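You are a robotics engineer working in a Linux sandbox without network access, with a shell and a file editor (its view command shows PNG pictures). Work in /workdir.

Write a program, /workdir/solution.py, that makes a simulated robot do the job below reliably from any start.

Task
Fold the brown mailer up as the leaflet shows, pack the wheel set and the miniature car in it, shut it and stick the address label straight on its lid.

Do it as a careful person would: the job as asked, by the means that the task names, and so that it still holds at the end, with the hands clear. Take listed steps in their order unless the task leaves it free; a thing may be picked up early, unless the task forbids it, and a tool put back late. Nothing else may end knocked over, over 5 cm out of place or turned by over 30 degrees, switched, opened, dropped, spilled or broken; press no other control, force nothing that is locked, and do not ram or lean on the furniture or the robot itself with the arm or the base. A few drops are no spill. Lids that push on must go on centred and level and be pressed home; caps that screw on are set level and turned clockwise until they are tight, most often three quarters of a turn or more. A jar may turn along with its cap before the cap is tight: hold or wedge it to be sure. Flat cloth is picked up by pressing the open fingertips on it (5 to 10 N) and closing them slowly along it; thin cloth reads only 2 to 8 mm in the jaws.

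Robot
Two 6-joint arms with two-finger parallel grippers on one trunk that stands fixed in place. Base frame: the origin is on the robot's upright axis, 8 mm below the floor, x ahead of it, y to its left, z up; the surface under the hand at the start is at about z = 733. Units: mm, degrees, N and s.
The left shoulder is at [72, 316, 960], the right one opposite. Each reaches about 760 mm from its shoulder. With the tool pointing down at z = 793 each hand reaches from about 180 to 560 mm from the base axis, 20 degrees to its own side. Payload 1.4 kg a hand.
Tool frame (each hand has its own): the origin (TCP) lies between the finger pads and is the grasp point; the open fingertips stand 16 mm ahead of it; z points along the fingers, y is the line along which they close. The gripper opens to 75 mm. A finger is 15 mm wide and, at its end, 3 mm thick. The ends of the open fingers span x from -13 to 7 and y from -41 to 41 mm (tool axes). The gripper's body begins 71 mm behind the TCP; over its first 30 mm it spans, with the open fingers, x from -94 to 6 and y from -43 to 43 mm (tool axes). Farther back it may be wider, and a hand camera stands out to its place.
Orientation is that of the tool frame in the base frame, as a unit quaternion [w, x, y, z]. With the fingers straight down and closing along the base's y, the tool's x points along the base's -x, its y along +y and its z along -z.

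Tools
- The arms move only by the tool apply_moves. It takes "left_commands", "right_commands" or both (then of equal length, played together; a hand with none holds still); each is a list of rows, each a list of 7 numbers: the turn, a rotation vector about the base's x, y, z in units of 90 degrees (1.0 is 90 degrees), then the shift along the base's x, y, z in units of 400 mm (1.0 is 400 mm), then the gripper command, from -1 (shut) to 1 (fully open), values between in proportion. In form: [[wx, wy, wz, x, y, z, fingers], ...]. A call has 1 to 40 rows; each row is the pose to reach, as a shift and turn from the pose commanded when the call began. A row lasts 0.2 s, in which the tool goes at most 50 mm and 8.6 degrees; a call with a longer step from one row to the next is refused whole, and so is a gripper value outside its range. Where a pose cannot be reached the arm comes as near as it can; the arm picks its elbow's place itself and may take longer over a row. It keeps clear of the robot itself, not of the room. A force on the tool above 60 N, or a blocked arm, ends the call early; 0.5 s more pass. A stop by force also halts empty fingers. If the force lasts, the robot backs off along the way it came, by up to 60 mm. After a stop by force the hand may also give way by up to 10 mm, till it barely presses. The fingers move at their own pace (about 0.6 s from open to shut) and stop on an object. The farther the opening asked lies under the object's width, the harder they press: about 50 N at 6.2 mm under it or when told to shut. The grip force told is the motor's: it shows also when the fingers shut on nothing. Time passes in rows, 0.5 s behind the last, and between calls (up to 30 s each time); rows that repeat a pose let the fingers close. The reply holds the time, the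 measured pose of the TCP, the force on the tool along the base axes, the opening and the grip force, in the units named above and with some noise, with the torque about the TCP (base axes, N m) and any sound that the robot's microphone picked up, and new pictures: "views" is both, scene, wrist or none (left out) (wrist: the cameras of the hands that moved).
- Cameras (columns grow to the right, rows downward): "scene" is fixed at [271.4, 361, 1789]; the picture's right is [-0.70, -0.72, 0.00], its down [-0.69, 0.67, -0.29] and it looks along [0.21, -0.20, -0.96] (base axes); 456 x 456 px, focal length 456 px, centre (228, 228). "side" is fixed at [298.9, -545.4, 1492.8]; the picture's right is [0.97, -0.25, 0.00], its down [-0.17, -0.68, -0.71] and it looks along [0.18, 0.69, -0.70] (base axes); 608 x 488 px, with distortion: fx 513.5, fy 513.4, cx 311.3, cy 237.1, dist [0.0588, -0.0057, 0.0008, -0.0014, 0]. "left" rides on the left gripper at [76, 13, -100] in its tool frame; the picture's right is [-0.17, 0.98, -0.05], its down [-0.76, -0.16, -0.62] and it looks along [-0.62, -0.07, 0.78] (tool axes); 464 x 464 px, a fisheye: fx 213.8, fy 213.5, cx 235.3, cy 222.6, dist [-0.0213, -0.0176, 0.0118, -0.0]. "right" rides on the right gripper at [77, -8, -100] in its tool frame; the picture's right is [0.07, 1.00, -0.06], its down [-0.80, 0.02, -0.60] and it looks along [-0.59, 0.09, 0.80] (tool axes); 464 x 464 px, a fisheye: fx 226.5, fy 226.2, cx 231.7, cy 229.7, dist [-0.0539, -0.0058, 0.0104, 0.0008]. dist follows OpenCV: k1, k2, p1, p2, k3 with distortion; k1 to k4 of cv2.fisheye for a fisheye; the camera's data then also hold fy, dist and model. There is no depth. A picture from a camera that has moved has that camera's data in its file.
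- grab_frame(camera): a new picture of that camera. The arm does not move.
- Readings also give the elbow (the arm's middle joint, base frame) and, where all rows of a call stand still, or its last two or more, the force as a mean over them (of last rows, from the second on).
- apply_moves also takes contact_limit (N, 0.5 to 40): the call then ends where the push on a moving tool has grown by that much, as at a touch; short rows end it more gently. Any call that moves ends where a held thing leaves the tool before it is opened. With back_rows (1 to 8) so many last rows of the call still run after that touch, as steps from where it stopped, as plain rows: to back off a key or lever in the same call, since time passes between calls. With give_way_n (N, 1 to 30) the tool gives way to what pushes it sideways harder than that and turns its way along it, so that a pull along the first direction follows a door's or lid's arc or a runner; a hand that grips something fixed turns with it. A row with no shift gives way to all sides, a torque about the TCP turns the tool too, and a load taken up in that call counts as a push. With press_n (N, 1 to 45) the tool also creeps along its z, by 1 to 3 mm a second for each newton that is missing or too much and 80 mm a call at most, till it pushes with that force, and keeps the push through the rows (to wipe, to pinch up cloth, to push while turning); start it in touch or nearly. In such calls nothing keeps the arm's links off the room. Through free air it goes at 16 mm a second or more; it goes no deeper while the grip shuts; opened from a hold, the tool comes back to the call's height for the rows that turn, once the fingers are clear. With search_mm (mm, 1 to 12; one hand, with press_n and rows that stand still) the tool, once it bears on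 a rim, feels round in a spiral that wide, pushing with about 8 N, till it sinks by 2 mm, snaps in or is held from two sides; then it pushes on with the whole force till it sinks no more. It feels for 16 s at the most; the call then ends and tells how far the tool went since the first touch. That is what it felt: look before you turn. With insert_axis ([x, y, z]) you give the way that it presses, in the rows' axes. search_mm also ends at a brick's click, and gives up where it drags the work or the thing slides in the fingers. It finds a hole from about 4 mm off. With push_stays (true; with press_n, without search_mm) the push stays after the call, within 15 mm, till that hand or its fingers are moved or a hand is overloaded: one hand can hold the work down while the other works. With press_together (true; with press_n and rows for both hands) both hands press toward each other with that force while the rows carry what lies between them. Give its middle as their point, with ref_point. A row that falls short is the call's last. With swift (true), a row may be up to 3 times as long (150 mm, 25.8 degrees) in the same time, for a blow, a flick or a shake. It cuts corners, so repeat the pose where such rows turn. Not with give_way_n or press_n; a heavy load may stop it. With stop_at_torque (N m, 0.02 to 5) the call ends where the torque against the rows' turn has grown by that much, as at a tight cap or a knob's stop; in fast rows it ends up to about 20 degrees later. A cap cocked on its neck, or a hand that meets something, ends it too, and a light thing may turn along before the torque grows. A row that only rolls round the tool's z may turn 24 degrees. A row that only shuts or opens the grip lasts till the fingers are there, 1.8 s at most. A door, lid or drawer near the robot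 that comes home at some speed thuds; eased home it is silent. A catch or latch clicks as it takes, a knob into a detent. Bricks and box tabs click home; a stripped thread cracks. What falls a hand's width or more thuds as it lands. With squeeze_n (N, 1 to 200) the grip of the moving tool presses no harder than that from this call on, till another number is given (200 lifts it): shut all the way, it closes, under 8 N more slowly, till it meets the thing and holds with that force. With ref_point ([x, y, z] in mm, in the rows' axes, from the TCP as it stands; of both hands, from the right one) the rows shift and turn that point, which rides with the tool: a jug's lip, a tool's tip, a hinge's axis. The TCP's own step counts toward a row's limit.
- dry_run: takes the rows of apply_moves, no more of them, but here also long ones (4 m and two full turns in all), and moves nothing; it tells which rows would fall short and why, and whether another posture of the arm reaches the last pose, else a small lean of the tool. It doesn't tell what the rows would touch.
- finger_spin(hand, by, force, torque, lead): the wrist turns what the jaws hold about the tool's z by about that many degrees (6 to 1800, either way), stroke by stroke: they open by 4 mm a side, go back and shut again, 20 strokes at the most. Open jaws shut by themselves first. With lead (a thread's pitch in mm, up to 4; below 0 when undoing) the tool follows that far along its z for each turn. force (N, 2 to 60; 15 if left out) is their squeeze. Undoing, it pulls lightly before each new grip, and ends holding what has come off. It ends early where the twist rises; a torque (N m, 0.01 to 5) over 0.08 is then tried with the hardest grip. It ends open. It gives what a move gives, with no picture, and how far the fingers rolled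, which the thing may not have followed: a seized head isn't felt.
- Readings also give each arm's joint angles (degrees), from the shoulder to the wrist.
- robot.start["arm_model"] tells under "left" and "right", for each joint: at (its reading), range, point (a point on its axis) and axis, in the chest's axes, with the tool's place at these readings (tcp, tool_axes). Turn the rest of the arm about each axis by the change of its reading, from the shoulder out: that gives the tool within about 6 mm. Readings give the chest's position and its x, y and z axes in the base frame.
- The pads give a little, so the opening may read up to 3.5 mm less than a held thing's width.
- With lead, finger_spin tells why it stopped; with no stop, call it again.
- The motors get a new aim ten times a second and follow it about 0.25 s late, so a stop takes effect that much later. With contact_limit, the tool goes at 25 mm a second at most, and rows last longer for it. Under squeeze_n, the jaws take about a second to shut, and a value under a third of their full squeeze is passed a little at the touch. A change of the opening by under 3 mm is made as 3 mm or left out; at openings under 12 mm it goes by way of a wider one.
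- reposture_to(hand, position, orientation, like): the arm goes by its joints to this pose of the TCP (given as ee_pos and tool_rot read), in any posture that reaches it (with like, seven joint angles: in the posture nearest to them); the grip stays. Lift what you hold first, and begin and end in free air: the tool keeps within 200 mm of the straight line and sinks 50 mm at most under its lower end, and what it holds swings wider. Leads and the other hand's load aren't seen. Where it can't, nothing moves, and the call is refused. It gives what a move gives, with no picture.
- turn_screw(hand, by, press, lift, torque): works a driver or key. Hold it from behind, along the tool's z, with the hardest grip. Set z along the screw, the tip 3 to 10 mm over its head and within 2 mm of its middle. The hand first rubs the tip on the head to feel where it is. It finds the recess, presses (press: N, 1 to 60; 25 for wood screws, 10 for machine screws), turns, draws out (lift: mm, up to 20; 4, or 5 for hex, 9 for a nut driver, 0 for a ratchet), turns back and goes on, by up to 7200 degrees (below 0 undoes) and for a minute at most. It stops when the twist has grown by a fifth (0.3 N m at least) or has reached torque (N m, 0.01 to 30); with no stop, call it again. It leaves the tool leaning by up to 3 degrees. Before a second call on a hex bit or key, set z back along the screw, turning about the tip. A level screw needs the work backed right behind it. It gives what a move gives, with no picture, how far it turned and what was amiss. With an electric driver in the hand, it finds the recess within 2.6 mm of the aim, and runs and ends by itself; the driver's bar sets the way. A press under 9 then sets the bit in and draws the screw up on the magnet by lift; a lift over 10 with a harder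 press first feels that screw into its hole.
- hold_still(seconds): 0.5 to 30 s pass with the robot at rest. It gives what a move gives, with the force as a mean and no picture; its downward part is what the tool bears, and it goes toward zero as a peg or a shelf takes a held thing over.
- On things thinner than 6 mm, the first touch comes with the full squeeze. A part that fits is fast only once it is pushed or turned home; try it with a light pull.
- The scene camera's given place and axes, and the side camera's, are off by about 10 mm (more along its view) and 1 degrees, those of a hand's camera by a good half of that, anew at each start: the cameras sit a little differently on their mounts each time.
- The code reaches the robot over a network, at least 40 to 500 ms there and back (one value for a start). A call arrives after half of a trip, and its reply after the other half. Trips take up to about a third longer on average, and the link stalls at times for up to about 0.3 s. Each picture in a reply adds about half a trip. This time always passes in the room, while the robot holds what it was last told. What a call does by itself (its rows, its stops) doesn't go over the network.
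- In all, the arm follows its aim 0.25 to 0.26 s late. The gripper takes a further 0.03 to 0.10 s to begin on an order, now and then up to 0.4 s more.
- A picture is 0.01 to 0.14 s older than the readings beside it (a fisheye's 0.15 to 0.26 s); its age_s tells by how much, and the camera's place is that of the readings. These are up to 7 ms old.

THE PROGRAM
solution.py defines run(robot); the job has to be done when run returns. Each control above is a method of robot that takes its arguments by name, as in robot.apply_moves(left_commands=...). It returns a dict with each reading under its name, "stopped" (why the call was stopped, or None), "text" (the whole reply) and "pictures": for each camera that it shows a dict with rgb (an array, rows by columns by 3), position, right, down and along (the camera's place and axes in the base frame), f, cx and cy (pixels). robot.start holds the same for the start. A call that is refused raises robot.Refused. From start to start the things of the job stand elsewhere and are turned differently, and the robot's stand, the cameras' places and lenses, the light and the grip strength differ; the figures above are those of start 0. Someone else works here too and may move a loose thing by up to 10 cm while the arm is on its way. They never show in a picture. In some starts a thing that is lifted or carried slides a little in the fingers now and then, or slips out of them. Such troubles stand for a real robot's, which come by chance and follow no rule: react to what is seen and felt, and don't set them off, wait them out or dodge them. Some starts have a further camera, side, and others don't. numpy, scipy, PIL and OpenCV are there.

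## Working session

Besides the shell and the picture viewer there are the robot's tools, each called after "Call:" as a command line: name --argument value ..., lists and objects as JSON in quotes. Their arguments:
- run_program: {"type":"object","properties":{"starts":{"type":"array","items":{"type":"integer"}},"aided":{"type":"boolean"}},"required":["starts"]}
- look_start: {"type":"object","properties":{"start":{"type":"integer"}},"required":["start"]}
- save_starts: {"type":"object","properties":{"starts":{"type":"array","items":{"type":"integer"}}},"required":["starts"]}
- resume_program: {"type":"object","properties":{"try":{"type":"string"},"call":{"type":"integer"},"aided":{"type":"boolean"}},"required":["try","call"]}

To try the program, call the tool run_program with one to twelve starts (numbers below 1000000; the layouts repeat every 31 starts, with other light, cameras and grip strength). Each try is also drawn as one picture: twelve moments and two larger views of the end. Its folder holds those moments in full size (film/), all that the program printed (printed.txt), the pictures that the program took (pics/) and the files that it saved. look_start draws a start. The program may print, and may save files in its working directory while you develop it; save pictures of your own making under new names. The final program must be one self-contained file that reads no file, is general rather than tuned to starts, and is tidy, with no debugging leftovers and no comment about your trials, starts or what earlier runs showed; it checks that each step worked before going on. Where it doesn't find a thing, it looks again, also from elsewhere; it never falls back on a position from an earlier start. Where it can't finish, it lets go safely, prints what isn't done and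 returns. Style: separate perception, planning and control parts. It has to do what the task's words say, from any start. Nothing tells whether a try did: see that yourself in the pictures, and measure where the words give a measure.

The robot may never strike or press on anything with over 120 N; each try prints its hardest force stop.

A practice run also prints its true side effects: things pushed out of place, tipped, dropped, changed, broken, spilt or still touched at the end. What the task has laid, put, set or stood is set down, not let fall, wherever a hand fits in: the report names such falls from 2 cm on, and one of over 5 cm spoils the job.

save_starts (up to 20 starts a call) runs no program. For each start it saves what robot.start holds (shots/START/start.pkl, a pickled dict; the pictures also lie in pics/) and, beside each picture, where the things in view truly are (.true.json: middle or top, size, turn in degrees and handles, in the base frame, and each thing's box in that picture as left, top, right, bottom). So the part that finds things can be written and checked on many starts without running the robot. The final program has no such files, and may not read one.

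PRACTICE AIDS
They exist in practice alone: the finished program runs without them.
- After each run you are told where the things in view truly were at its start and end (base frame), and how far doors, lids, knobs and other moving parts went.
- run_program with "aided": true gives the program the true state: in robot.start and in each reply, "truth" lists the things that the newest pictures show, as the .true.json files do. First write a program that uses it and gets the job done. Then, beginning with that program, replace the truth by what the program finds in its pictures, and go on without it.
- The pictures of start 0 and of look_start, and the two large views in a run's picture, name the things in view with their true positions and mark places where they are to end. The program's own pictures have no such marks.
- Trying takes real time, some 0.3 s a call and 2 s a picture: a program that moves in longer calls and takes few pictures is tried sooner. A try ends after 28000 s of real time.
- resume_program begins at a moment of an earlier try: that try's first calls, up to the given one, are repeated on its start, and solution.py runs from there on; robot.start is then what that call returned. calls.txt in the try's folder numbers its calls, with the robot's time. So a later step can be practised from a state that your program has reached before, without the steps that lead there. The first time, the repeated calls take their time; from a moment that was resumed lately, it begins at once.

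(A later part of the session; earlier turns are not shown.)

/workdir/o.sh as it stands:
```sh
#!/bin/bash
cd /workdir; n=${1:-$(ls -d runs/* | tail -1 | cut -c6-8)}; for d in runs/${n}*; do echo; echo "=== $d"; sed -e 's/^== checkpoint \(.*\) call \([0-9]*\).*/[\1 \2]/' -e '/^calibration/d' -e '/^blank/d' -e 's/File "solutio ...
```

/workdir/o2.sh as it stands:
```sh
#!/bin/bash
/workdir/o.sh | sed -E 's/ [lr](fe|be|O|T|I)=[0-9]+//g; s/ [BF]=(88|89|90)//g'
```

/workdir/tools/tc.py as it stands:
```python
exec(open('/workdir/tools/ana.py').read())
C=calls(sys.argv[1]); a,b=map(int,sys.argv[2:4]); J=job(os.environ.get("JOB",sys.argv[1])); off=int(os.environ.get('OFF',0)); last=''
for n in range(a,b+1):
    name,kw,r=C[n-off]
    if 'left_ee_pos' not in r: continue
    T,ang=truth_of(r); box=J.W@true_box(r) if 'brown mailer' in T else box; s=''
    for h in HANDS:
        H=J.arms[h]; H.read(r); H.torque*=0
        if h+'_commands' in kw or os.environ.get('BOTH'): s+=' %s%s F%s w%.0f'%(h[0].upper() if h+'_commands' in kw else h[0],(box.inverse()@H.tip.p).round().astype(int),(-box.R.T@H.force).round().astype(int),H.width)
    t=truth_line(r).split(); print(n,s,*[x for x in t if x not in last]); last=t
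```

Call:
run_program --starts '[89,90,91,92,62,75]' --aided true

```text
start 89: the program ran to its end; ended at 1287 s after 486 calls; force stops 0; side effects: none; picture: runs/100_start89/film.png
truly, at the start (base frame, mm): brown mailer middle [339.0, 9.0, 732.0], turned -112.0 degrees; wheel set middle [541.0, 217.0, 739.0], turned 63.0 degrees; brown mailer inside top [343.0, 8.0, 733.0], turned -112.0 degrees; miniature car middle [354.0, 259.0, 741.0], turned 146.0 degrees; address label middle [435.0, -402.0, 806.0], turned -131.0 degrees; brown mailer right front ear middle [221.0, -60.0, 732.0], turned to -0.0 degrees (shut 90.0, open 0.0); brown mailer right outer wall middle [294.0, -102.0, 732.0], turned to -0.0 degrees (shut 90.0, open 0.0); brown mailer right wall top middle [281.0, -134.0, 732.0], turned to 0.0 degrees (shut 90.0, open 0.0); brown mailer left front ear middle [302.0, 141.0, 732.0], turned to -0.0 degrees (shut 90.0, open 0.0); brown mailer right inner wall middle [268.0, -166.0, 732.0], turned to 0.0 degrees (shut 90.0, open 0.0); brown mailer front wall middle [260.0, 41.0, 732.0], turned to 0.0 degrees (shut 90.0, open 0.0); brown mailer left outer wall middle [384.0, 121.0, 732.0], turned to -0.0 degrees (shut 90.0, open 0.0); brown mailer right back ear middle [376.0, -122.0, 732.0], turned to 0.0 degrees (shut 90.0, open 0.0); brown mailer left wall top middle [397.0, 153.0, 732.0], turned to 0.0 degrees (shut 90.0, open 0.0); brown mailer left inner wall middle [410.0, 185.0, 732.0], turned to 0.0 degrees (shut 90.0, open 0.0); brown mailer back wall middle [418.0, -22.0, 732.0], turned to -0.0 degrees (shut 90.0, open 0.0)
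truly, at the end (base frame, mm): brown mailer middle [394.0, 94.0, 732.0], turned -88.0 degrees; wheel set middle [393.0, 72.0, 742.0], turned 2.0 degrees; brown mailer inside top [398.0, 94.0, 733.0], turned -88.0 degrees; miniature car middle [386.0, 131.0, 744.0], turned -179.0 degrees; address label middle [394.0, 96.0, 794.0], turned -88.0 degrees; lemon jelly jar middle [232.0, -687.0, 762.0], turned -65.0 degrees; grape jelly jar middle [322.0, -697.0, 762.0], turned -116.0 degrees; peach jelly jar middle [377.0, -670.0, 762.0], turned -137.0 degrees; label feeder middle [468.0, -430.0, 768.0], turned -131.0 degrees; cherry jelly jar middle [223.0, -772.0, 762.0], turned -99.0 degrees; mint jelly jar middle [313.0, -782.0, 762.0], turned -48.0 degrees; jelly jar lid middle [409.0, -727.0, 736.0], turned -96.0 degrees; brown mailer left wall top middle [391.0, 180.0, 795.0], turned to 90.7 degrees (shut 90.0, open 0.0); brown mailer left front ear middle [361.0, 178.0, 762.0], turned to 89.5 degrees (shut 90.0, open 0.0); brown mailer left outer wall middle [391.0, 183.0, 764.0], turned to 89.6 degrees (shut 90.0, open 0.0); brown mailer left inner wall middle [391.0, 176.0, 764.0], turned to 88.7 degrees (shut 90.0, open 0.0)
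truly, parts that move: brown mailer right front ear turns from 90 (shut) to 0 (open) degrees: -0 at the start, -73.7 to 166.6 on the way, 89.5 at the end; brown mailer right outer wall turns from 90 (shut) to 0 (open) degrees: -0 at the start, -2 to 90.6 on the way, 89.6 at the end; brown mailer right wall top turns from 90 (shut) to 0 (open) degrees: 0 at the start, 0 to 98.2 on the way, 90.1 at the end; brown mailer left front ear turns from 90 (shut) to 0 (open) degrees: -0 at the start, -73.8 to 172 on the way, 89.5 at the end; brown mailer right inner wall turns from 90 (shut) to 0 (open) degrees: 0 at the start, -0.4 to 108.7 on the way, 89.3 at the end; brown mailer front wall turns from 90 (shut) to 0 (open) degrees: 0 at the start, 0 to 159.7 on the way, 89.3 at the end; brown mailer left outer wall turns from 90 (shut) to 0 (open) degrees: -0 at the start, -0.1 to 90.7 on the way, 89.6 at the end; brown mailer right back ear turns from 90 (shut) to 0 (open) degrees: 0 at the start, -53.1 to 171.9 on the way, 90 at the end

start 90: the program ran to its end; ended at 1621 s after 584 calls; force stops 1, the hardest at 70 N; side effects: none; picture: runs/100_start90/film.png
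truly, at the start (base frame, mm): brown mailer middle [483.0, 93.0, 720.0], turned -168.0 degrees; wheel set middle [367.0, 301.0, 727.0], turned 179.0 degrees; brown mailer inside top [484.0, 89.0, 721.0], turned -168.0 degrees; miniature car middle [494.0, 321.0, 729.0], turned 42.0 degrees; address label middle [555.0, -312.0, 793.0], turned -89.0 degrees; brown mailer right inner wall middle [298.0, 54.0, 720.0], turned to -0.0 degrees (shut 90.0, open 0.0); brown mailer right back ear middle [394.0, -11.0, 720.0], turned to 0.0 degrees (shut 90.0, open 0.0); brown mailer right wall top middle [332.0, 61.0, 720.0], turned to -0.0 degrees (shut 90.0, open 0.0); brown mailer right outer wall middle [366.0, 68.0, 720.0], turned to -0.0 degrees (shut 90.0, open 0.0); brown mailer right lid wing middle [420.0, -93.0, 720.0], turned to 0.0 degrees (shut 90.0, open 0.0); brown mailer right front ear middle [359.0, 152.0, 720.0], turned to -0.0 degrees (shut 90.0, open 0.0); brown mailer back wall middle [501.0, 10.0, 720.0], turned to -0.0 degrees (shut 90.0, open 0.0); brown mailer lid middle [518.0, -72.0, 720.0], turned to -0.0 degrees (shut 90.0, open 0.0); brown mailer front wall middle [465.0, 176.0, 720.0], turned to 0.0 degrees (shut 90.0, open 0.0); brown mailer tuck flap middle [535.0, -150.0, 720.0], turned to -0.0 degrees (shut 90.0, open 0.0); brown mailer left lid wing middle [616.0, -51.0, 720.0], turned to 0.0 degrees (shut 90.0, open 0.0)
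truly, at the end (base frame, mm): brown mailer middle [415.0, 96.0, 720.0], turned -89.0 degrees; wheel set middle [413.0, 76.0, 730.0], turned -180.0 degrees; brown mailer inside top [419.0, 96.0, 721.0], turned -89.0 degrees; miniature car middle [417.0, 132.0, 732.0], turned -1.0 degrees; address label middle [414.0, 95.0, 782.0], turned -89.0 degrees; lemon jelly jar middle [505.0, -528.0, 750.0], turned -38.0 degrees; grape jelly jar middle [582.0, -502.0, 750.0], turned -115.0 degrees; cherry jelly jar middle [537.0, -664.0, 750.0], turned -83.0 degrees; brown mailer left wall top middle [414.0, 181.0, 783.0], turned to 90.0 degrees (shut 90.0, open 0.0); brown mailer left front ear middle [384.0, 181.0, 750.0], turned to 89.5 degrees (shut 90.0, open 0.0); brown mailer left outer wall middle [414.0, 185.0, 751.0], turned to 89.6 degrees (shut 90.0, open 0.0); brown mailer left inner wall middle [414.0, 178.0, 752.0], turned to 89.4 degrees (shut 90.0, open 0.0); brown mailer left lid wing middle [415.0, 172.0, 757.0], turned to 93.9 degrees (shut 90.0, open 0.0)
truly, parts that move: brown mailer right inner wall turns from 90 (shut) to 0 (open) degrees: -0 at the start, -0 to 100.1 on the way, 86.1 at the end; brown mailer right back ear turns from 90 (shut) to 0 (open) degrees: 0 at the start, -54.6 to 167.2 on the way, 89.5 at the end; brown mailer right wall top turns from 90 (shut) to 0 (open) degrees: -0 at the start, -3.8 to 98.7 on the way, 93.2 at the end; brown mailer right outer wall turns from 90 (shut) to 0 (open) degrees: -0 at the start, -0 to 90.6 on the way, 89.6 at the end; brown mailer right lid wing turns from 90 (shut) to 0 (open) degrees: 0 at the start, -3.3 to 161.3 on the way, 93.3 at the end; brown mailer right front ear turns from 90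 (shut) to 0 (open) degrees: -0 at the start, -75.5 to 172 on the way, 89.5 at the end; brown mailer back wall turns from 90 (shut) to 0 (open) degrees: -0 at the start, -0 to 153.9 on the way, 91.2 at the end; brown mailer lid turns from 90 (shut) to 0 (open) degrees: -0 at the start, -26.1 to 91.5 on the way, 91.3 at the end

start 91: the program ran to its end; ended at 423 s after 147 calls; force stops 0; side effects: none; picture: runs/100_start91/film.png
truly, at the start (base frame, mm): brown mailer middle [428.0, 20.0, 720.0], turned 118.0 degrees; wheel set middle [550.0, 220.0, 727.0], turned -86.0 degrees; brown mailer inside top [424.0, 18.0, 722.0], turned 118.0 degrees; miniature car middle [306.0, 269.0, 729.0], turned 83.0 degrees; address label middle [289.0, -434.0, 794.0], turned -103.0 degrees; brown mailer left lid wing middle [326.0, -147.0, 720.0], turned to 0.0 degrees (shut 90.0, open 0.0); brown mailer lid middle [279.0, -59.0, 720.0], turned to -0.0 degrees (shut 90.0, open 0.0); brown mailer back wall middle [353.0, -20.0, 720.0], turned to -0.0 degrees (shut 90.0, open 0.0); brown mailer left back ear middle [405.0, -115.0, 720.0], turned to 0.0 degrees (shut 90.0, open 0.0); brown mailer tuck flap middle [209.0, -96.0, 720.0], turned to -0.0 degrees (shut 90.0, open 0.0); brown mailer right lid wing middle [232.0, 29.0, 720.0], turned to 0.0 degrees (shut 90.0, open 0.0); brown mailer left outer wall middle [484.0, -86.0, 720.0], turned to -0.0 degrees (shut 90.0, open 0.0); brown mailer right back ear middle [303.0, 77.0, 720.0], turned to 0.0 degrees (shut 90.0, open 0.0); brown mailer left wall top middle [501.0, -116.0, 720.0], turned to 0.0 degrees (shut 90.0, open 0.0); brown mailer left inner wall middle [517.0, -147.0, 720.0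], turned to 0.0 degrees (shut 90.0, open 0.0); brown mailer right wall top middle [355.0, 157.0, 720.0], turned to 0.0 degrees (shut 90.0, open 0.0)
truly, at the end (base frame, mm): brown mailer middle [405.0, 7.0, 720.0], turned 1.0 degrees; wheel set middle [575.0, 219.0, 727.0], turned -60.0 degrees; brown mailer inside top [405.0, 11.0, 722.0], turned 1.0 degrees; miniature car middle [608.0, 337.0, 729.0], turned -175.0 degrees; address label middle [289.0, -434.0, 794.0], turned -103.0 degrees; brown mailer front wall middle [407.0, -78.0, 720.0], turned to 0.2 degrees (shut 90.0, open 0.0); brown mailer left front ear middle [299.0, -80.0, 720.0], turned to 0.3 degrees (shut 90.0, open 0.0); brown mailer right front ear middle [516.0, -74.0, 720.0], turned to 0.0 degrees (shut 90.0, open 0.0); brown mailer left outer wall middle [285.0, 4.0, 720.0], turned to 0.0 degrees (shut 90.0, open 0.0); brown mailer right outer wall middle [525.0, 9.0, 720.0], turned to 0.1 degrees (shut 90.0, open 0.0); label feeder middle [331.0, -444.0, 756.0], turned -103.0 degrees; brown mailer left wall top middle [250.0, 3.0, 720.0], turned to 0.1 degrees (shut 90.0, open 0.0); brown mailer right wall top middle [560.0, 10.0, 720.0], turned to 0.1 degrees (shut 90.0, open 0.0); brown mailer left inner wall middle [216.0, 2.0, 720.0], turned to -0.0 degrees (shut 90.0, open 0.0); brown mailer right inner wall middle [594.0, 11.0, 720.0], turned to 0.0 degrees (shut 90.0, open 0.0); brown mailer back wall middle [403.0, 92.0, 720.0], turned to 0.0 degrees (shut 90.0, open 0.0)
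truly, parts that move: brown mailer left lid wing turns from 90 (shut) to 0 (open) degrees: 0 at the start, 0 to 0.1 on the way, 0.1 at the end; brown mailer lid turns from 90 (shut) to 0 (open) degrees: -0 at the start, -0.8 to -0 on the way, -0.3 at the end; brown mailer back wall turns from 90 (shut) to 0 (open) degrees: -0 at the start, -0 to 0.1 on the way, 0 at the end; brown mailer left back ear turns from 90 (shut) to 0 (open) degrees: 0 at the start, 0 to 0 on the way, 0 at the end; brown mailer tuck flap turns from 90 (shut) to 0 (open) degrees: -0 at the start, -0 to 47.9 on the way, 15.6 at the end; brown mailer right lid wing turns from 90 (shut) to 0 (open) degrees: 0 at the start, 0 to 0.1 on the way, 0.1 at the end; brown mailer left outer wall turns from 90 (shut) to 0 (open) degrees: -0 at the start, -0 to 0.1 on the way, 0 at the end; brown mailer right back ear turns from 90 (shut) to 0 (open) degrees: 0 at the start, 0 to 0.1 on the way, 0.1 at the end

start 92: the program ran to its end; ended at 804 s after 313 calls; force stops 0; side effects: none; picture: runs/100_start92/film.png
truly, at the start (base frame, mm): brown mailer middle [456.0, -43.0, 724.0], turned 44.0 degrees; wheel set middle [486.0, 219.0, 731.0], turned -127.0 degrees; brown mailer inside top [453.0, -40.0, 725.0], turned 44.0 degrees; miniature car middle [733.0, 166.0, 733.0], turned -135.0 degrees; address label middle [346.0, -408.0, 797.0], turned -92.0 degrees; brown mailer left inner wall middle [319.0, -173.0, 724.0], turned to 0.0 degrees (shut 90.0, open 0.0); brown mailer left wall top middle [344.0, -150.0, 724.0], turned to 0.0 degrees (shut 90.0, open 0.0); brown mailer left outer wall middle [369.0, -126.0, 724.0], turned to -0.0 degrees (shut 90.0, open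 0.0); brown mailer left back ear middle [319.0, -57.0, 724.0], turned to 0.0 degrees (shut 90.0, open 0.0); brown mailer left front ear middle [435.0, -178.0, 724.0], turned to -0.0 degrees (shut 90.0, open 0.0); brown mailer left lid wing middle [267.0, 10.0, 724.0], turned to 0.0 degrees (shut 90.0, open 0.0); brown mailer back wall middle [397.0, 19.0, 724.0], turned to -0.0 degrees (shut 90.0, open 0.0); brown mailer front wall middle [514.0, -104.0, 724.0], turned to 0.0 degrees (shut 90.0, open 0.0); crate cover middle [262.0, 841.0, 801.0], its own corners [[-52.0, 598.0, 803.0], [437.0, 498.0, 801.0], [575.0, 1082.0, 801.0], [86.0, 1182.0, 801.0]], 100% lying open; brown mailer lid middle [339.0, 79.0, 724.0], turned to -0.0 degrees (shut 90.0, open 0.0); label feeder middle [389.0, -409.0, 760.0], turned -92.0 degrees
truly, at the end (base frame, mm): brown mailer middle [474.0, -92.0, 777.0], turned -69.0 degrees; wheel set middle [489.0, -99.0, 761.0], turned -159.0 degrees; brown mailer inside top [475.0, -91.0, 773.0], turned -69.0 degrees; miniature car middle [455.0, 54.0, 733.0], turned 179.0 degrees; address label middle [346.0, -408.0, 797.0], turned -92.0 degrees; brown mailer left front ear middle [471.0, -2.0, 808.0], turned to 89.5 degrees (shut 90.0, open 0.0); brown mailer left outer wall middle [472.0, 2.0, 778.0], turned to 89.6 degrees (shut 90.0, open 0.0); brown mailer left inner wall middle [475.0, -4.0, 778.0], turned to 90.2 degrees (shut 90.0, open 0.0); brown mailer left wall top middle [503.0, 10.0, 780.0], turned to 89.1 degrees (shut 90.0, open 0.0); brown mailer left back ear middle [473.0, -1.0, 748.0], turned to 89.5 degrees (shut 90.0, open 0.0); brown mailer front wall middle [501.0, -82.0, 832.0], turned to 89.5 degrees (shut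 90.0, open 0.0); label feeder middle [389.0, -409.0, 760.0], turned -92.0 degrees; brown mailer left lid wing middle [548.0, 43.0, 730.0], turned to -1.0 degrees (shut 90.0, open 0.0); lemon jelly jar middle [226.0, -717.0, 754.0], turned -71.0 degrees; peach jelly jar middle [386.0, -657.0, 754.0], turned -119.0 degrees; brown mailer back wall middle [506.0, -80.0, 725.0], turned to 90.0 degrees (shut 90.0, open 0.0)
truly, parts that move: brown mailer left inner wall turns from 90 (shut) to 0 (open) degrees: 0 at the start, 0 to 132.1 on the way, 90.2 at the end; brown mailer left wall top turns from 90 (shut) to 0 (open) degrees: 0 at the start, -0.1 to 91.3 on the way, 89.1 at the end; brown mailer left outer wall turns from 90 (shut) to 0 (open) degrees: -0 at the start, -1 to 90.6 on the way, 89.6 at the end; brown mailer left back ear turns from 90 (shut) to 0 (open) degrees: 0 at the start, -61.3 to 169.1 on the way, 89.5 at the end; brown mailer left front ear turns from 90 (shut) to 0 (open) degrees: -0 at the start, -73.7 to 171.9 on the way, 89.5 at the end; brown mailer left lid wing turns from 90 (shut) to 0 (open) degrees: 0 at the start, -1 to 1 on the way, -1 at the end; brown mailer back wall turns from 90 (shut) to 0 (open) degrees: -0 at the start, -0 to 155.8 on the way, 90 at the end; brown mailer front wall turns from 90 (shut) to 0 (open) degrees: 0 at the start, 0 to 159.7 on the way, 89.5 at the end

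start 62: the program ran to its end; ended at 1326 s after 506 calls; force stops 0; side effects: none; picture: runs/100_start62/film.png
truly, at the start (base frame, mm): brown mailer middle [445.0, 130.0, 734.0], turned 115.0 degrees; wheel set middle [459.0, 433.0, 742.0], turned 173.0 degrees; brown mailer inside top [441.0, 128.0, 736.0], turned 115.0 degrees; miniature car middle [298.0, 484.0, 743.0], turned -175.0 degrees; address label middle [509.0, -213.0, 808.0], turned -112.0 degrees; brown mailer left lid wing middle [334.0, -32.0, 734.0], turned to 0.0 degrees (shut 90.0, open 0.0); brown mailer tuck flap middle [220.0, 25.0, 734.0], turned to -0.0 degrees (shut 90.0, open 0.0); brown mailer lid middle [292.0, 59.0, 734.0], turned to -0.0 degrees (shut 90.0, open 0.0); brown mailer left back ear middle [415.0, -4.0, 734.0], turned to 0.0 degrees (shut 90.0, open 0.0); brown mailer back wall middle [368.0, 94.0, 734.0], turned to -0.0 degrees (shut 90.0, open 0.0); brown mailer right inner wall middle [365.0, 302.0, 734.0], turned to 0.0 degrees (shut 90.0, open 0.0); brown mailer right back ear middle [323.0, 193.0, 734.0], turned to 0.0 degrees (shut 90.0, open 0.0); brown mailer right wall top middle [379.0, 270.0, 734.0], turned to 0.0 degrees (shut 90.0, open 0.0); brown mailer right outer wall middle [394.0, 239.0, 734.0], turned to -0.0 degrees (shut 90.0, open 0.0); brown mailer right lid wing middle [250.0, 150.0, 734.0], turned to 0.0 degrees (shut 90.0, open 0.0); brown mailer left outer wall middle [495.0, 21.0, 734.0], turned to -0.0 degrees (shut 90.0, open 0.0)
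truly, at the end (base frame, mm): brown mailer middle [408.0, 93.0, 734.0], turned -88.0 degrees; wheel set middle [405.0, 70.0, 745.0], turned -179.0 degrees; brown mailer inside top [412.0, 93.0, 736.0], turned -88.0 degrees; miniature car middle [402.0, 127.0, 746.0], turned 180.0 degrees; address label middle [408.0, 93.0, 797.0], turned -87.0 degrees; lemon jelly jar middle [531.0, -552.0, 765.0], turned -47.0 degrees; brown mailer left wall top middle [405.0, 178.0, 797.0], turned to 88.5 degrees (shut 90.0, open 0.0); brown mailer left front ear middle [375.0, 177.0, 765.0], turned to 89.5 degrees (shut 90.0, open 0.0); brown mailer left outer wall middle [405.0, 182.0, 766.0], turned to 89.6 degrees (shut 90.0, open 0.0); brown mailer left inner wall middle [405.0, 175.0, 766.0], turned to 90.8 degrees (shut 90.0, open 0.0); brown mailer left lid wing middle [407.0, 169.0, 772.0], turned to 93.7 degrees (shut 90.0, open 0.0); brown mailer left back ear middle [434.0, 179.0, 764.0], turned to 89.5 degrees (shut 90.0, open 0.0)
truly, parts that move: brown mailer left lid wing turns from 90 (shut) to 0 (open) degrees: 0 at the start, -4 to 162 on the way, 93.7 at the end; brown mailer tuck flap turns from 90 (shut) to 0 (open) degrees: -0 at the start, -57.2 to 123.9 on the way, 88.3 at the end; brown mailer lid turns from 90 (shut) to 0 (open) degrees: -0 at the start, -25.2 to 91.5 on the way, 91.3 at the end; brown mailer left back ear turns from 90 (shut) to 0 (open) degrees: 0 at the start, -51.4 to 170.8 on the way, 89.5 at the end; brown mailer back wall turns from 90 (shut) to 0 (open) degrees: -0 at the start, -0 to 153 on the way, 91.2 at the end; brown mailer right inner wall turns from 90 (shut) to 0 (open) degrees: 0 at the start, 0 to 135.3 on the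 way, 86.1 at the end; brown mailer right back ear turns from 90 (shut) to 0 (open) degrees: 0 at the start, -51.4 to 167.1 on the way, 89.5 at the end; brown mailer right wall top turns from 90 (shut) to 0 (open) degrees: 0 at the start, 0 to 94.3 on the way, 93.2 at the end

start 75: the program ran to its end; ended at 1341 s after 511 calls; force stops 0; side effects: none; picture: runs/100_start75/film.png
truly, at the start (base frame, mm): brown mailer middle [559.0, 182.0, 733.0], turned 76.0 degrees; wheel set middle [706.0, 406.0, 740.0], turned -8.0 degrees; brown mailer inside top [555.0, 183.0, 734.0], turned 76.0 degrees; miniature car middle [394.0, 456.0, 740.0], turned 45.0 degrees; address label middle [549.0, -189.0, 806.0], turned -86.0 degrees; brown mailer tuck flap middle [318.0, 241.0, 733.0], turned to -0.0 degrees (shut 90.0, open 0.0); brown mailer lid middle [395.0, 222.0, 733.0], turned to -0.0 degrees (shut 90.0, open 0.0); brown mailer left lid wing middle [371.0, 125.0, 733.0], turned to 0.0 degrees (shut 90.0, open 0.0); brown mailer right lid wing middle [419.0, 319.0, 733.0], turned to 0.0 degrees (shut 90.0, open 0.0); brown mailer left back ear middle [452.0, 97.0, 733.0], turned to 0.0 degrees (shut 90.0, open 0.0); brown mailer back wall middle [476.0, 202.0, 733.0], turned to -0.0 degrees (shut 90.0, open 0.0); brown mailer left inner wall middle [514.0, -2.0, 733.0], turned to 0.0 degrees (shut 90.0, open 0.0); brown mailer right back ear middle [503.0, 307.0, 733.0], turned to 0.0 degrees (shut 90.0, open 0.0); brown mailer left wall top middle [522.0, 32.0, 733.0], turned to 0.0 degrees (shut 90.0, open 0.0); brown mailer left outer wall middle [531.0, 66.0, 733.0], turned to -0.0 degrees (shut 90.0, open 0.0); brown mailer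 right outer wall middle [587.0, 299.0, 733.0], turned to -0.0 degrees (shut 90.0, open 0.0)
truly, at the end (base frame, mm): brown mailer middle [409.0, 114.0, 733.0], turned -84.0 degrees; wheel set middle [418.0, 92.0, 743.0], turned 6.0 degrees; brown mailer inside top [413.0, 115.0, 734.0], turned -84.0 degrees; miniature car middle [411.0, 149.0, 743.0], turned 5.0 degrees; address label middle [411.0, 114.0, 801.0], turned -84.0 degrees; lemon jelly jar middle [500.0, -501.0, 763.0], turned -66.0 degrees; brown mailer left wall top middle [399.0, 199.0, 796.0], turned to 89.8 degrees (shut 90.0, open 0.0); cherry jelly jar middle [571.0, -582.0, 763.0], turned -83.0 degrees; brown mailer left front ear middle [369.0, 196.0, 763.0], turned to 89.5 degrees (shut 90.0, open 0.0); brown mailer left outer wall middle [399.0, 202.0, 764.0], turned to 89.6 degrees (shut 90.0, open 0.0); brown mailer left lid wing middle [399.0, 189.0, 776.0], turned to 92.9 degrees (shut 90.0, open 0.0); brown mailer left inner wall middle [400.0, 195.0, 765.0], turned to 89.6 degrees (shut 90.0, open 0.0); brown mailer left back ear middle [429.0, 202.0, 762.0], turned to 89.5 degrees (shut 90.0, open 0.0)
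truly, parts that move: brown mailer tuck flap turns from 90 (shut) to 0 (open) degrees: -0 at the start, -54.7 to 123.3 on the way, 94.6 at the end; brown mailer lid turns from 90 (shut) to 0 (open) degrees: -0 at the start, -17.4 to 91.5 on the way, 84.6 at the end; brown mailer left lid wing turns from 90 (shut) to 0 (open) degrees: 0 at the start, -4.9 to 161 on the way, 92.9 at the end; brown mailer right lid wing turns from 90 (shut) to 0 (open) degrees: 0 at the start, -1.5 to 159.5 on the way, 92 at the end; brown mailer left back ear turns from 90 (shut) to 0 (open) degrees: 0 at the start, -61 to 168.2 on the way, 89.5 at the end; brown mailer back wall turns from 90 (shut) to 0 (open) degrees: -0 at the start, -0 to 155.7 on the way, 91 at the end; brown mailer left inner wall turns from 90 (shut) to 0 (open) degrees: 0 at the start, -0.4 to 134.5 on the way, 89.6 at the end; brown mailer right back ear turns from 90 (shut) to 0 (open) degrees: 0 at the start, -61 to 171.5 on the way, 89.9 at the end
```

```bash
cd /workdir && ./o.sh | grep -v 'l\[-15 '
```

```text
=== runs/100_start62
table [178.2 549.9 737.5] 12 468.0 feeder [538.2 -227.1] -114 stations 390,60,0:8 410,20,-90:0 380,140,-90:16 420,100,-80:5 400,100,-90:4
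[survey 20][slide_blank 83][prise_edges 111][back_wall 145]
 #166 fit 0.64 [-1 0 0] rfe=-43(-36)
[front_wall 166][left_ears 214]
#244 heard: click, click
[left_wall 250]
 #260 l[-90 -100 102] e[1 0 -1] F[-2 0 1] w40 moved[-116 -22 0] t0
[right_ears 293]
#301 heard: click, click
 #303 r[76 30 20] e[4 -9 -10] F[-2 0 -27] w28 
[right_wall 307][pack 352][crease_lid 405]
 #414 l[-90 -100 102] e[1 0 0] F[-1 0 -1] w40 moved[0 -11 -12] t0
#423 stopped in row 10 (left hand): the held thing left the tool
[shut 437]
label r [-1.8 -0.3 2.6] 1.00
label r [0. -1.4 0. ] 0.92
label l [1.1 -6.4 -0.8] 0.87
[stick_label 455]
label l [0. 0.8 0.8] 1.00
[smooth_label 499]
=== runs/100_start75
table [274.1 613. 733. ] 8 492.0 feeder [590.1 -197.2] -87 stations 450,80,0:18 440,0,-90:0 420,140,-90:11 420,100,-80:6 420,120,-90:5
[survey 20]
 #36 wheel [706. 395.] 171 [83. 48.] err [-6.3 -0.2] -1
#41 stopped in row 7 (left hand): the held thing left the tool
Backing off: stopped in row 7 (left hand): the held thing left the tool; the commanded pose is now the measured one
[slide_blank 101][prise_edges 129][back_wall 163]
 #184 fit 0.71 [-2 -2 -1] lfe=-36(-31)
[front_wall 184][left_ears 232]
#244 heard: click, click
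[left_wall 250]
 #254 l[-35 -62 80] e[-1 -1 0] F[2 2 0] w40 moved[4 5 -2] t0
 #256 l[-30 -54 32] e[0 0 1] F[1 1 -1] w2 F=91 moved[0 -6 1] t0
 #281 r[111 99 16] e[5 -6 -11] F[-1 5 0] w0 
[right_ears 293]
#299 heard: click, click
[right_wall 307][pack 352]
 #365 l[-35 85 149] e[4 -4 11] F[0 3 -3] w2 flap=110 lid=-17 lW=-5 B=85 moved[3 11 -2] t0
[crease_lid 405]
[shut 442]
label r [-0. 0.4 -0.4] 1.00
label r [0. 0.8 0.1] 0.81
label l [0.8 -8.7 0. ] 0.88
[stick_label 460]
label l [0.7 3.4 0. ] 1.00
[smooth_label 504]
=== runs/100_start89
table [210.9 457.4 735.9] 1 436.0 feeder [466.7 -426.5] -129 stations 390,20,0:1 420,20,-90:0 420,20,-90:2 420,20,-90:2 400,100,-90:3
[survey 20]
 #48 wheel [583. 290.] 180 [78. 48.] err [-6.7 1.4] 2
[slide_blank 89][prise_edges 117][back_wall 151]
 #172 fit 0.72 [0 -1 -1] lfe=-44(-40)
[front_wall 172]
 #214 fit 0.67 [-1 -1 0] lfe=96(101)
[left_ears 220]
#232 heard: click, click
 #234 l[-76 30 20] e[-1 -10 -10] F[-1 0 -26] w28 
[left_wall 238]
 #253 r[173 0 28] e[-10 -2 -10] F[1 2 -29] w36 
 #254 r[182 0 12] e[-25 -3 -8] F[6 1 -26] w0 
[right_ears 285]
#292 heard: click, click
[right_wall 300][pack 336]
 #349 l[-35 85 149] e[3 -5 10] F[1 3 -3] w2 B=85 lW=-2 lid=-17 flap=109 moved[3 11 -2] t0
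[crease_lid 389]
[shut 417]
label r [-1. 1.1 2.2] 1.00
label r [0. -0.7 0. ] 0.75
label l [3.3 -6.9 -0.1] 0.85
[stick_label 435]
label l [-1.5 0.8 0. ] 1.00
[smooth_label 479]
=== runs/100_start90
table [217.7 528.4 720.2] 9 480.0 feeder [590.4 -325.7] -90 stations 400,20,0:0 430,20,-90:0 430,20,-90:1 430,20,-90:2 410,100,-90:2
[survey 20]
 #53 fit 0.56 [7 0 1]
[slide_blank 120][prise_edges 148][back_wall 182]
#193 right hand out of reach (row 5: meet the other arm; short by 4.0 mm and 0.0 degrees)
Backing off: right hand out of reach, approached as far as the arm can: row 1 (row 1: the arm would meet the other arm; short by 22.0
 #228 fit 0.71 [-2 -1 -1] lfe=-45(-41)
[front_wall 228]
 #265 l[-94 -17 16] e[-7 -12 -6] F[2 4 -1] w0 lfe=72
[left_ears 276]
#299 heard: click, click
[left_wall 305]
 #320 r[173 0 28] e[-6 -1 -14] F[-1 -1 -25] w34 rI=12
 #321 r[182 0 12] e[-25 -1 -10] F[8 -3 -22] w0 rI=8 rT=-4
[right_ears 339]
 #351 r[85 30 34] e[-6 3 -1] F[-1 -1 2] w15 rI=95 rT=76 moved[0 0 0] t3
#354 heard: click, click; stopped in row 23 (right hand): the force on the tool passed its limit at 70 N (the readings are fr
Backing off: stopped in row 23 (right hand): the force on the tool passed its limit at 70 N (the readings are from after the stop); the commanded pose
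[right_wall 367][pack 401][crease_lid 454]
 #482 fit 0.90 [1 -2 0] flap=113(104)
[shut 515]
label r [-0.9 1. -3. ] 1.00
label r [-1.1 -0.7 0. ] 0.75
label l [1.1 -9.4 -0.4] 0.83
[stick_label 533]
label l [1.1 0.4 0. ] 1.00
[smooth_label 577]
=== runs/100_start91
table [208.2 397.3 722.3] -1 480.0 feeder [329.7 -440.4] -102 stations 400,20,0:0 440,0,-90:0 440,0,-90:0 440,0,-90:0 410,100,-90:3
[survey 20][slide_blank 67]
 #76 l[0 235 24] e[0 -10 -12] F[-1 2 -26] w29 flap=4
 #77 l[0 242 10] e[-3 -22 -9] F[-2 7 -25] w0 
 #103 r[-45 -71 27] e[1 12 -8] F[1 -5 -29] w37 
 #104 r[-45 -79 11] e[1 26 -6] F[0 -8 -26] w0 
 #116 r[-45 -71 27] e[0 16 -10] F[1 -3 -29] w29 
 #117 r[-45 -79 11] e[0 29 -6] F[1 -7 -27] w0 
 #129 r[-45 -71 27] e[-1 12 -7] F[0 -3 -30] w40 
 #130 r[-45 -79 11] e[-1 27 -6] F[2 -7 -28] w0 
 #142 r[-45 -71 27] e[-1 15 -11] F[0 -5 -28] w29 
 #143 r[-45 -79 11] e[0 29 -6] F[1 -6 -26] w0 
prise_edges | prise_up | tries | <run_path>.Failure: the front could not be bent up

=== runs/100_start92
table [372.6 432.3 722.8] -12 456.0 feeder [397. -403.2] -90 stations 400,20,0:0 450,20,-90:0 450,20,-90:0 450,20,-90:1 410,100,-90:3
[survey 20][slide_blank 65][prise_edges 93][back_wall 127][front_wall 148][left_ears 196]
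#207 heard: click, click
[left_wall 213][right_ears 247]
#254 heard: click, click
[right_wall 260]
Backing off: the left hand cannot reach [805. 162. 737.]
 #295 l[692 183 728] e[2 1 2] F[-2 1 0] w0 moved[6 -18 13] t0
 #299 l[640 183 789] e[-2 0 -4] F[0 -1 1] w65 lW=-1 lid=2 moved[59 -4 8] t87
 #300 l[640 183 729] e[-1 -2 0] F[1 0 -1] w65 moved[1 17 1] t87
 #301 l[640 183 729] e[0 -1 -1] F[-2 0 -2] w27 moved[0 0 0] t87
 #303 l[472 55 777] e[-1 0 0] F[2 -1 0] w27 moved[33 -1 -2] t87
 #304 l[472 55 734] e[-2 0 -1] F[0 0 -1] w27 moved[14 1 0] t87
 #305 l[472 55 732] e[-4 2 -4] F[1 1 -4] w27 moved[0 0 0] t87
 #306 l[472 55 734] e[-4 2 -5] F[0 1 1] w27 moved[0 0 0] t87
 #307 l[472 55 734] e[-4 2 -6] F[1 1 1] w39 moved[8 -1 1] t87
 #308 l[472 55 752] e[-3 2 -4] F[2 -2 0] w39 moved[0 0 0] t87
 #309 l[472 55 817] e[-1 -1 -2] F[1 0 1] w39 moved[0 0 0] t87
 #310 fit 0.21 [-65 73 -24]
 #311 fit 0.25 [-71 54 -4] lid=-6(2)
 #312 fit 0.30 [-69 73 31]
 #313 fit 0.27 [-89 67 54]
pack | inspect | tries | <run_path>.Failure: the mailer could not be made out
```

```bash
cd /workdir && python3 tools/tc.py 100_start75 414 511 | grep -E "lid=|flap=" | cut -c1-140 | sed -E 's/ [lr](fe|be|O|T|I)=[0-9]+//g' | head -50; cat tools/pr.py; cat src/30_mailer.py | sed -n 1,60p
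```

```text
414  L[-89 -99 102] F[-2 -1  1] w40 box [417, 129, 733] -89 t0 B=90 F=91 flap=63 lW=93
418  R[ 85 -27 105] F[-2  2 -1] w0 B=90 F=91 flap=63
422  L[-14  21 132] F[-1 -4 -3] w48 [417, lid=8 flap=120
423  L[-14 -16  77] F[ 1  1 -5] w46 lid=64 flap=123
424  L[-16 -27  72] F[ 0  0 -3] w75 [410, 131, -85 F=89 lid=75 flap=101
425  L[-15 -28  56] F[ 0 -2 -3] w75 [409, 132, lid=91 flap=88
426  L[-19 -31  52] F[  2   2 -19] w75 lid=92
430  L[-16 -25  68] F[0 0 1] w75 [402, 129, -83 lid=84 flap=95
435  L[-14 -38 129] F[1 2 0] w56 B=91 F=89 lid=84 flap=95
436  L[-23 -56  64] F[ 0  1 -2] w75 [403, 128, -84 lid=91 flap=89
437  L[-23 -57  56] F[-1  1 -6] w75 [415, 123, lid=92 flap=88
439  L[-22 -59  68] F[1 2 0] w75 [416, 121, lid=85 flap=94 rW=92
443  L[-402 -156  248] F[-1  1  2] w0 B=91 F=89 lid=85 flap=94
453  L[-100  -50  217] F[ 1  0 -1] w0 F=89 flap=94 lW=93
455  R[ -1 -20 125] F[-2  1  0] w0 B=91 F=89 flap=94 rW=92
460  L[ 1 26 65] F[ 0  1 -8] w0 [414, 120, lid=90 flap=90
461  R[ -1 -18  71] F[1 1 0] w9 [413, lid=91 flap=88
465  L[ 0 25 95] F[0 5 0] w0 lid=85 flap=95
468  L[-2 32 65] F[  1   0 -11] w0 lid=92 flap=88
469  L[-2 30 77] F[0 1 1] w0 [413, 117, lid=85 flap=95
471  L[-2 20 64] F[  0   1 -10] w0 [414, lid=92 flap=88
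472  L[-2 18 77] F[ 0 -2  2] w0 lid=85 flap=95
474  L[-3  8 64] F[  0   0 -11] w0 lid=92 flap=88
475  L[-3  6 79] F[0 0 1] w0 [413, lid=85 flap=95
477  L[-2 -7 63] F[  0   0 -11] w0 116, lid=92 flap=88
478  L[-3 -9 78] F[0 0 2] w0 [412, lid=85 flap=95
480  L[ -3 -19  63] F[ 0 -1 -9] w0 [413, lid=92 flap=88
481  L[ -3 -19  81] F[-1 -3  1] w0 [412, lid=85 flap=95
483  L[ -5 -30  62] F[  0   0 -10] w0 115, lid=92 flap=88
484  L[ -4 -33  79] F[1 1 2] w0 [411, lid=85 flap=95
486  L[ 16 -31  62] F[ 1  0 -8] w0 116, lid=92 flap=88
487  L[ 16 -33  78] F[-1  0  2] w0 [410, 115, lid=85 flap=95
489  L[15  4 64] F[ 0  1 -9] w0 lid=92 flap=88
490  L[15  2 75] F[1 1 0] w0 lid=85 flap=95
492  L[16 38 65] F[  0   0 -10] w0 lid=92 flap=88
493  L[16 33 77] F[1 3 0] w0 [409, lid=85 flap=95
495  L[-25  39  65] F[  1   1 -10] w0 lid=92 flap=88
496  L[-25  35  77] F[0 0 2] w0 lid=85 flap=95
498  L[-23   5  64] F[  1   1 -11] w0 lid=92 flap=88
499  L[-24   2  78] F[-1 -1  2] w0 114, lid=85 flap=95
501  L[-24 -29  62] F[  1  -1 -10] w0 115, lid=92 flap=88
502  L[-23 -30  80] F[-1 -3  1] w0 114, lid=85 flap=95
exec(open('/workdir/tools/ana.py').read())
for run in sys.argv[1:]:
  for d in sorted(glob.glob('runs/'+run+'*')):
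    d=d[5:]
    try: C=calls(d); J=job(os.environ.get('JOB',d))
    except Exception as e: continue
    for n,(name,kw,r) in enumerate(C):
        if kw.get('squeeze_n')==9:
            h=LEFT if 'left_commands' in kw else RIGHT; s=''
            for k in range(n-3,n+1+int(os.environ.get('X',0))):
                r=C[k][2]; H=J.arms[h]; H.read(r); H.torque*=0; box=J.W@true_box(r); t=box.inverse()@H.tip
                out=np.sign(t.p[1])*Y if abs(t.p[0])<100 else np.sign(t.p[0])*X
                y=t.R[:,1]*np.sign(t.R[:,1]@out)
                s+=' |%4.0f %4.1f r%5.1f w%.0f'%(t.p@out,t.p[2],np.degrees(np.arcsin(y[2])),H.width)
            a=truth_of(r)[1]; key='flap' if out[1]>0 else 'F' if out[1]<0 else h[0]+'T'
            print(d[-2:],n,key,s,'%.0f'%(a.get(key,-1)+(a.get(h[0]+'I',0) if key[1:]=='T' else 0)))


# =====================================================================================================
# Models: the mailer
#
# Its frame lies on the table under the middle of its floor: u along its length, v toward the lid, w up.
# =====================================================================================================

CARD = 3.0
HALF_LENGTH, HALF_DEPTH, HEIGHT = 88.3, 53.5, 64.7
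EAR_HINGE, WING_HINGE, TOP_HINGE, INNER_HINGE, INNER_EDGE = 85.0, 77.0, 151.4, 158.1, 220.0
LID_HINGE, FLAP_HINGE, FLAP_EDGE = 116.7, 220.3, 276.0
END = {LEFT: -1, RIGHT: 1}


class Panel:
    """A flat piece of the blank, hinged to its parent along a crease across `outward`, that far from the middle."""

    def __init__(self, parent, outward, crease, outline):
        self.parent, self.axis, self.pivot = parent, np.cross(outward, Z), crease * outward + CARD / 2 * Z
        corners = np.c_[np.array(outline, float), np.full(len(outline), CARD / 2)]
        if np.cross(corners, np.roll(corners, -1, axis=0))[:, 2].sum() < 0:
            corners = corners[::-1]
        self.rim, self.marks, self.tangents = trace(corners)
        self.sides = ConvexHull(corners[:, :2]).equations

    def fold(self, angle):
        rotation = turn(angle * self.axis)
        return Pose(self.pivot - rotation @ self.pivot, rotation)

    def hides(self, points, eye):
        """Which points, given in the frame of the flat panel, it hides from an eye."""
        depth, height = points[:, 2] - CARD / 2, eye[2] - CARD / 2
        crossing = points + (eye - points) * (depth / (depth - height + 1e-9))[:, None]
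        return (depth * np.sign(height) < -1) & np.all(crossing[:, :2] @ self.sides[:, :2].T + self.sides[:, 2] < 2, axis=1)


def trace(corners, spacing=5.0):
    """A closed outline in short pieces; and points along its longer sides, with their directions."""
    rim, marks, tangents = [], [], []
    for start, end in zip(corners, np.roll(corners, -1, axis=0)):
        length, along = np.linalg.norm(end - start), unit(end - start)
        rim += list(np.linspace(start, end, 1 + int(length / 15), endpoint=False))
        for distance in np.linspace(3, length - 3, int(length / spacing)) if length >= 10 else ():
            marks.append(start + distance * along)
            tangents.append(along)
    return np.array(rim), np.array(marks), np.array(tangents)


def cut_panels():
    def whole(half):
        return half + [(-u, v) for u, v in half[::-1]]

    flap_corner = [(50.5 + 22 * cos(a), 254 + 22 * sin(a)) for a in range(0, 91, 18)]
    panels = {
        'floor': Panel(None, X, 0, whole([(HALF_LENGTH, -HALF_DEPTH), (HALF_LENGTH, HALF_DEPTH)])),
        'front': Panel('floor', -Y, HALF_DEPTH,
                       whole([(4, -107.5), (10, -116.6), (EAR_HINGE, -116.6), (EAR_HINGE, -HALF_DEPTH)])),
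        'back': Panel('floor', Y, HALF_DEPTH, whole([(EAR_HINGE, HALF_DEPTH), (EAR_HINGE, LID_HINGE)])),
        'lid': Panel('back', Y, LID_HINGE, whole([(WING_HINGE, LID_HINGE), (WING_HINGE, FLAP_HINGE)])),
```

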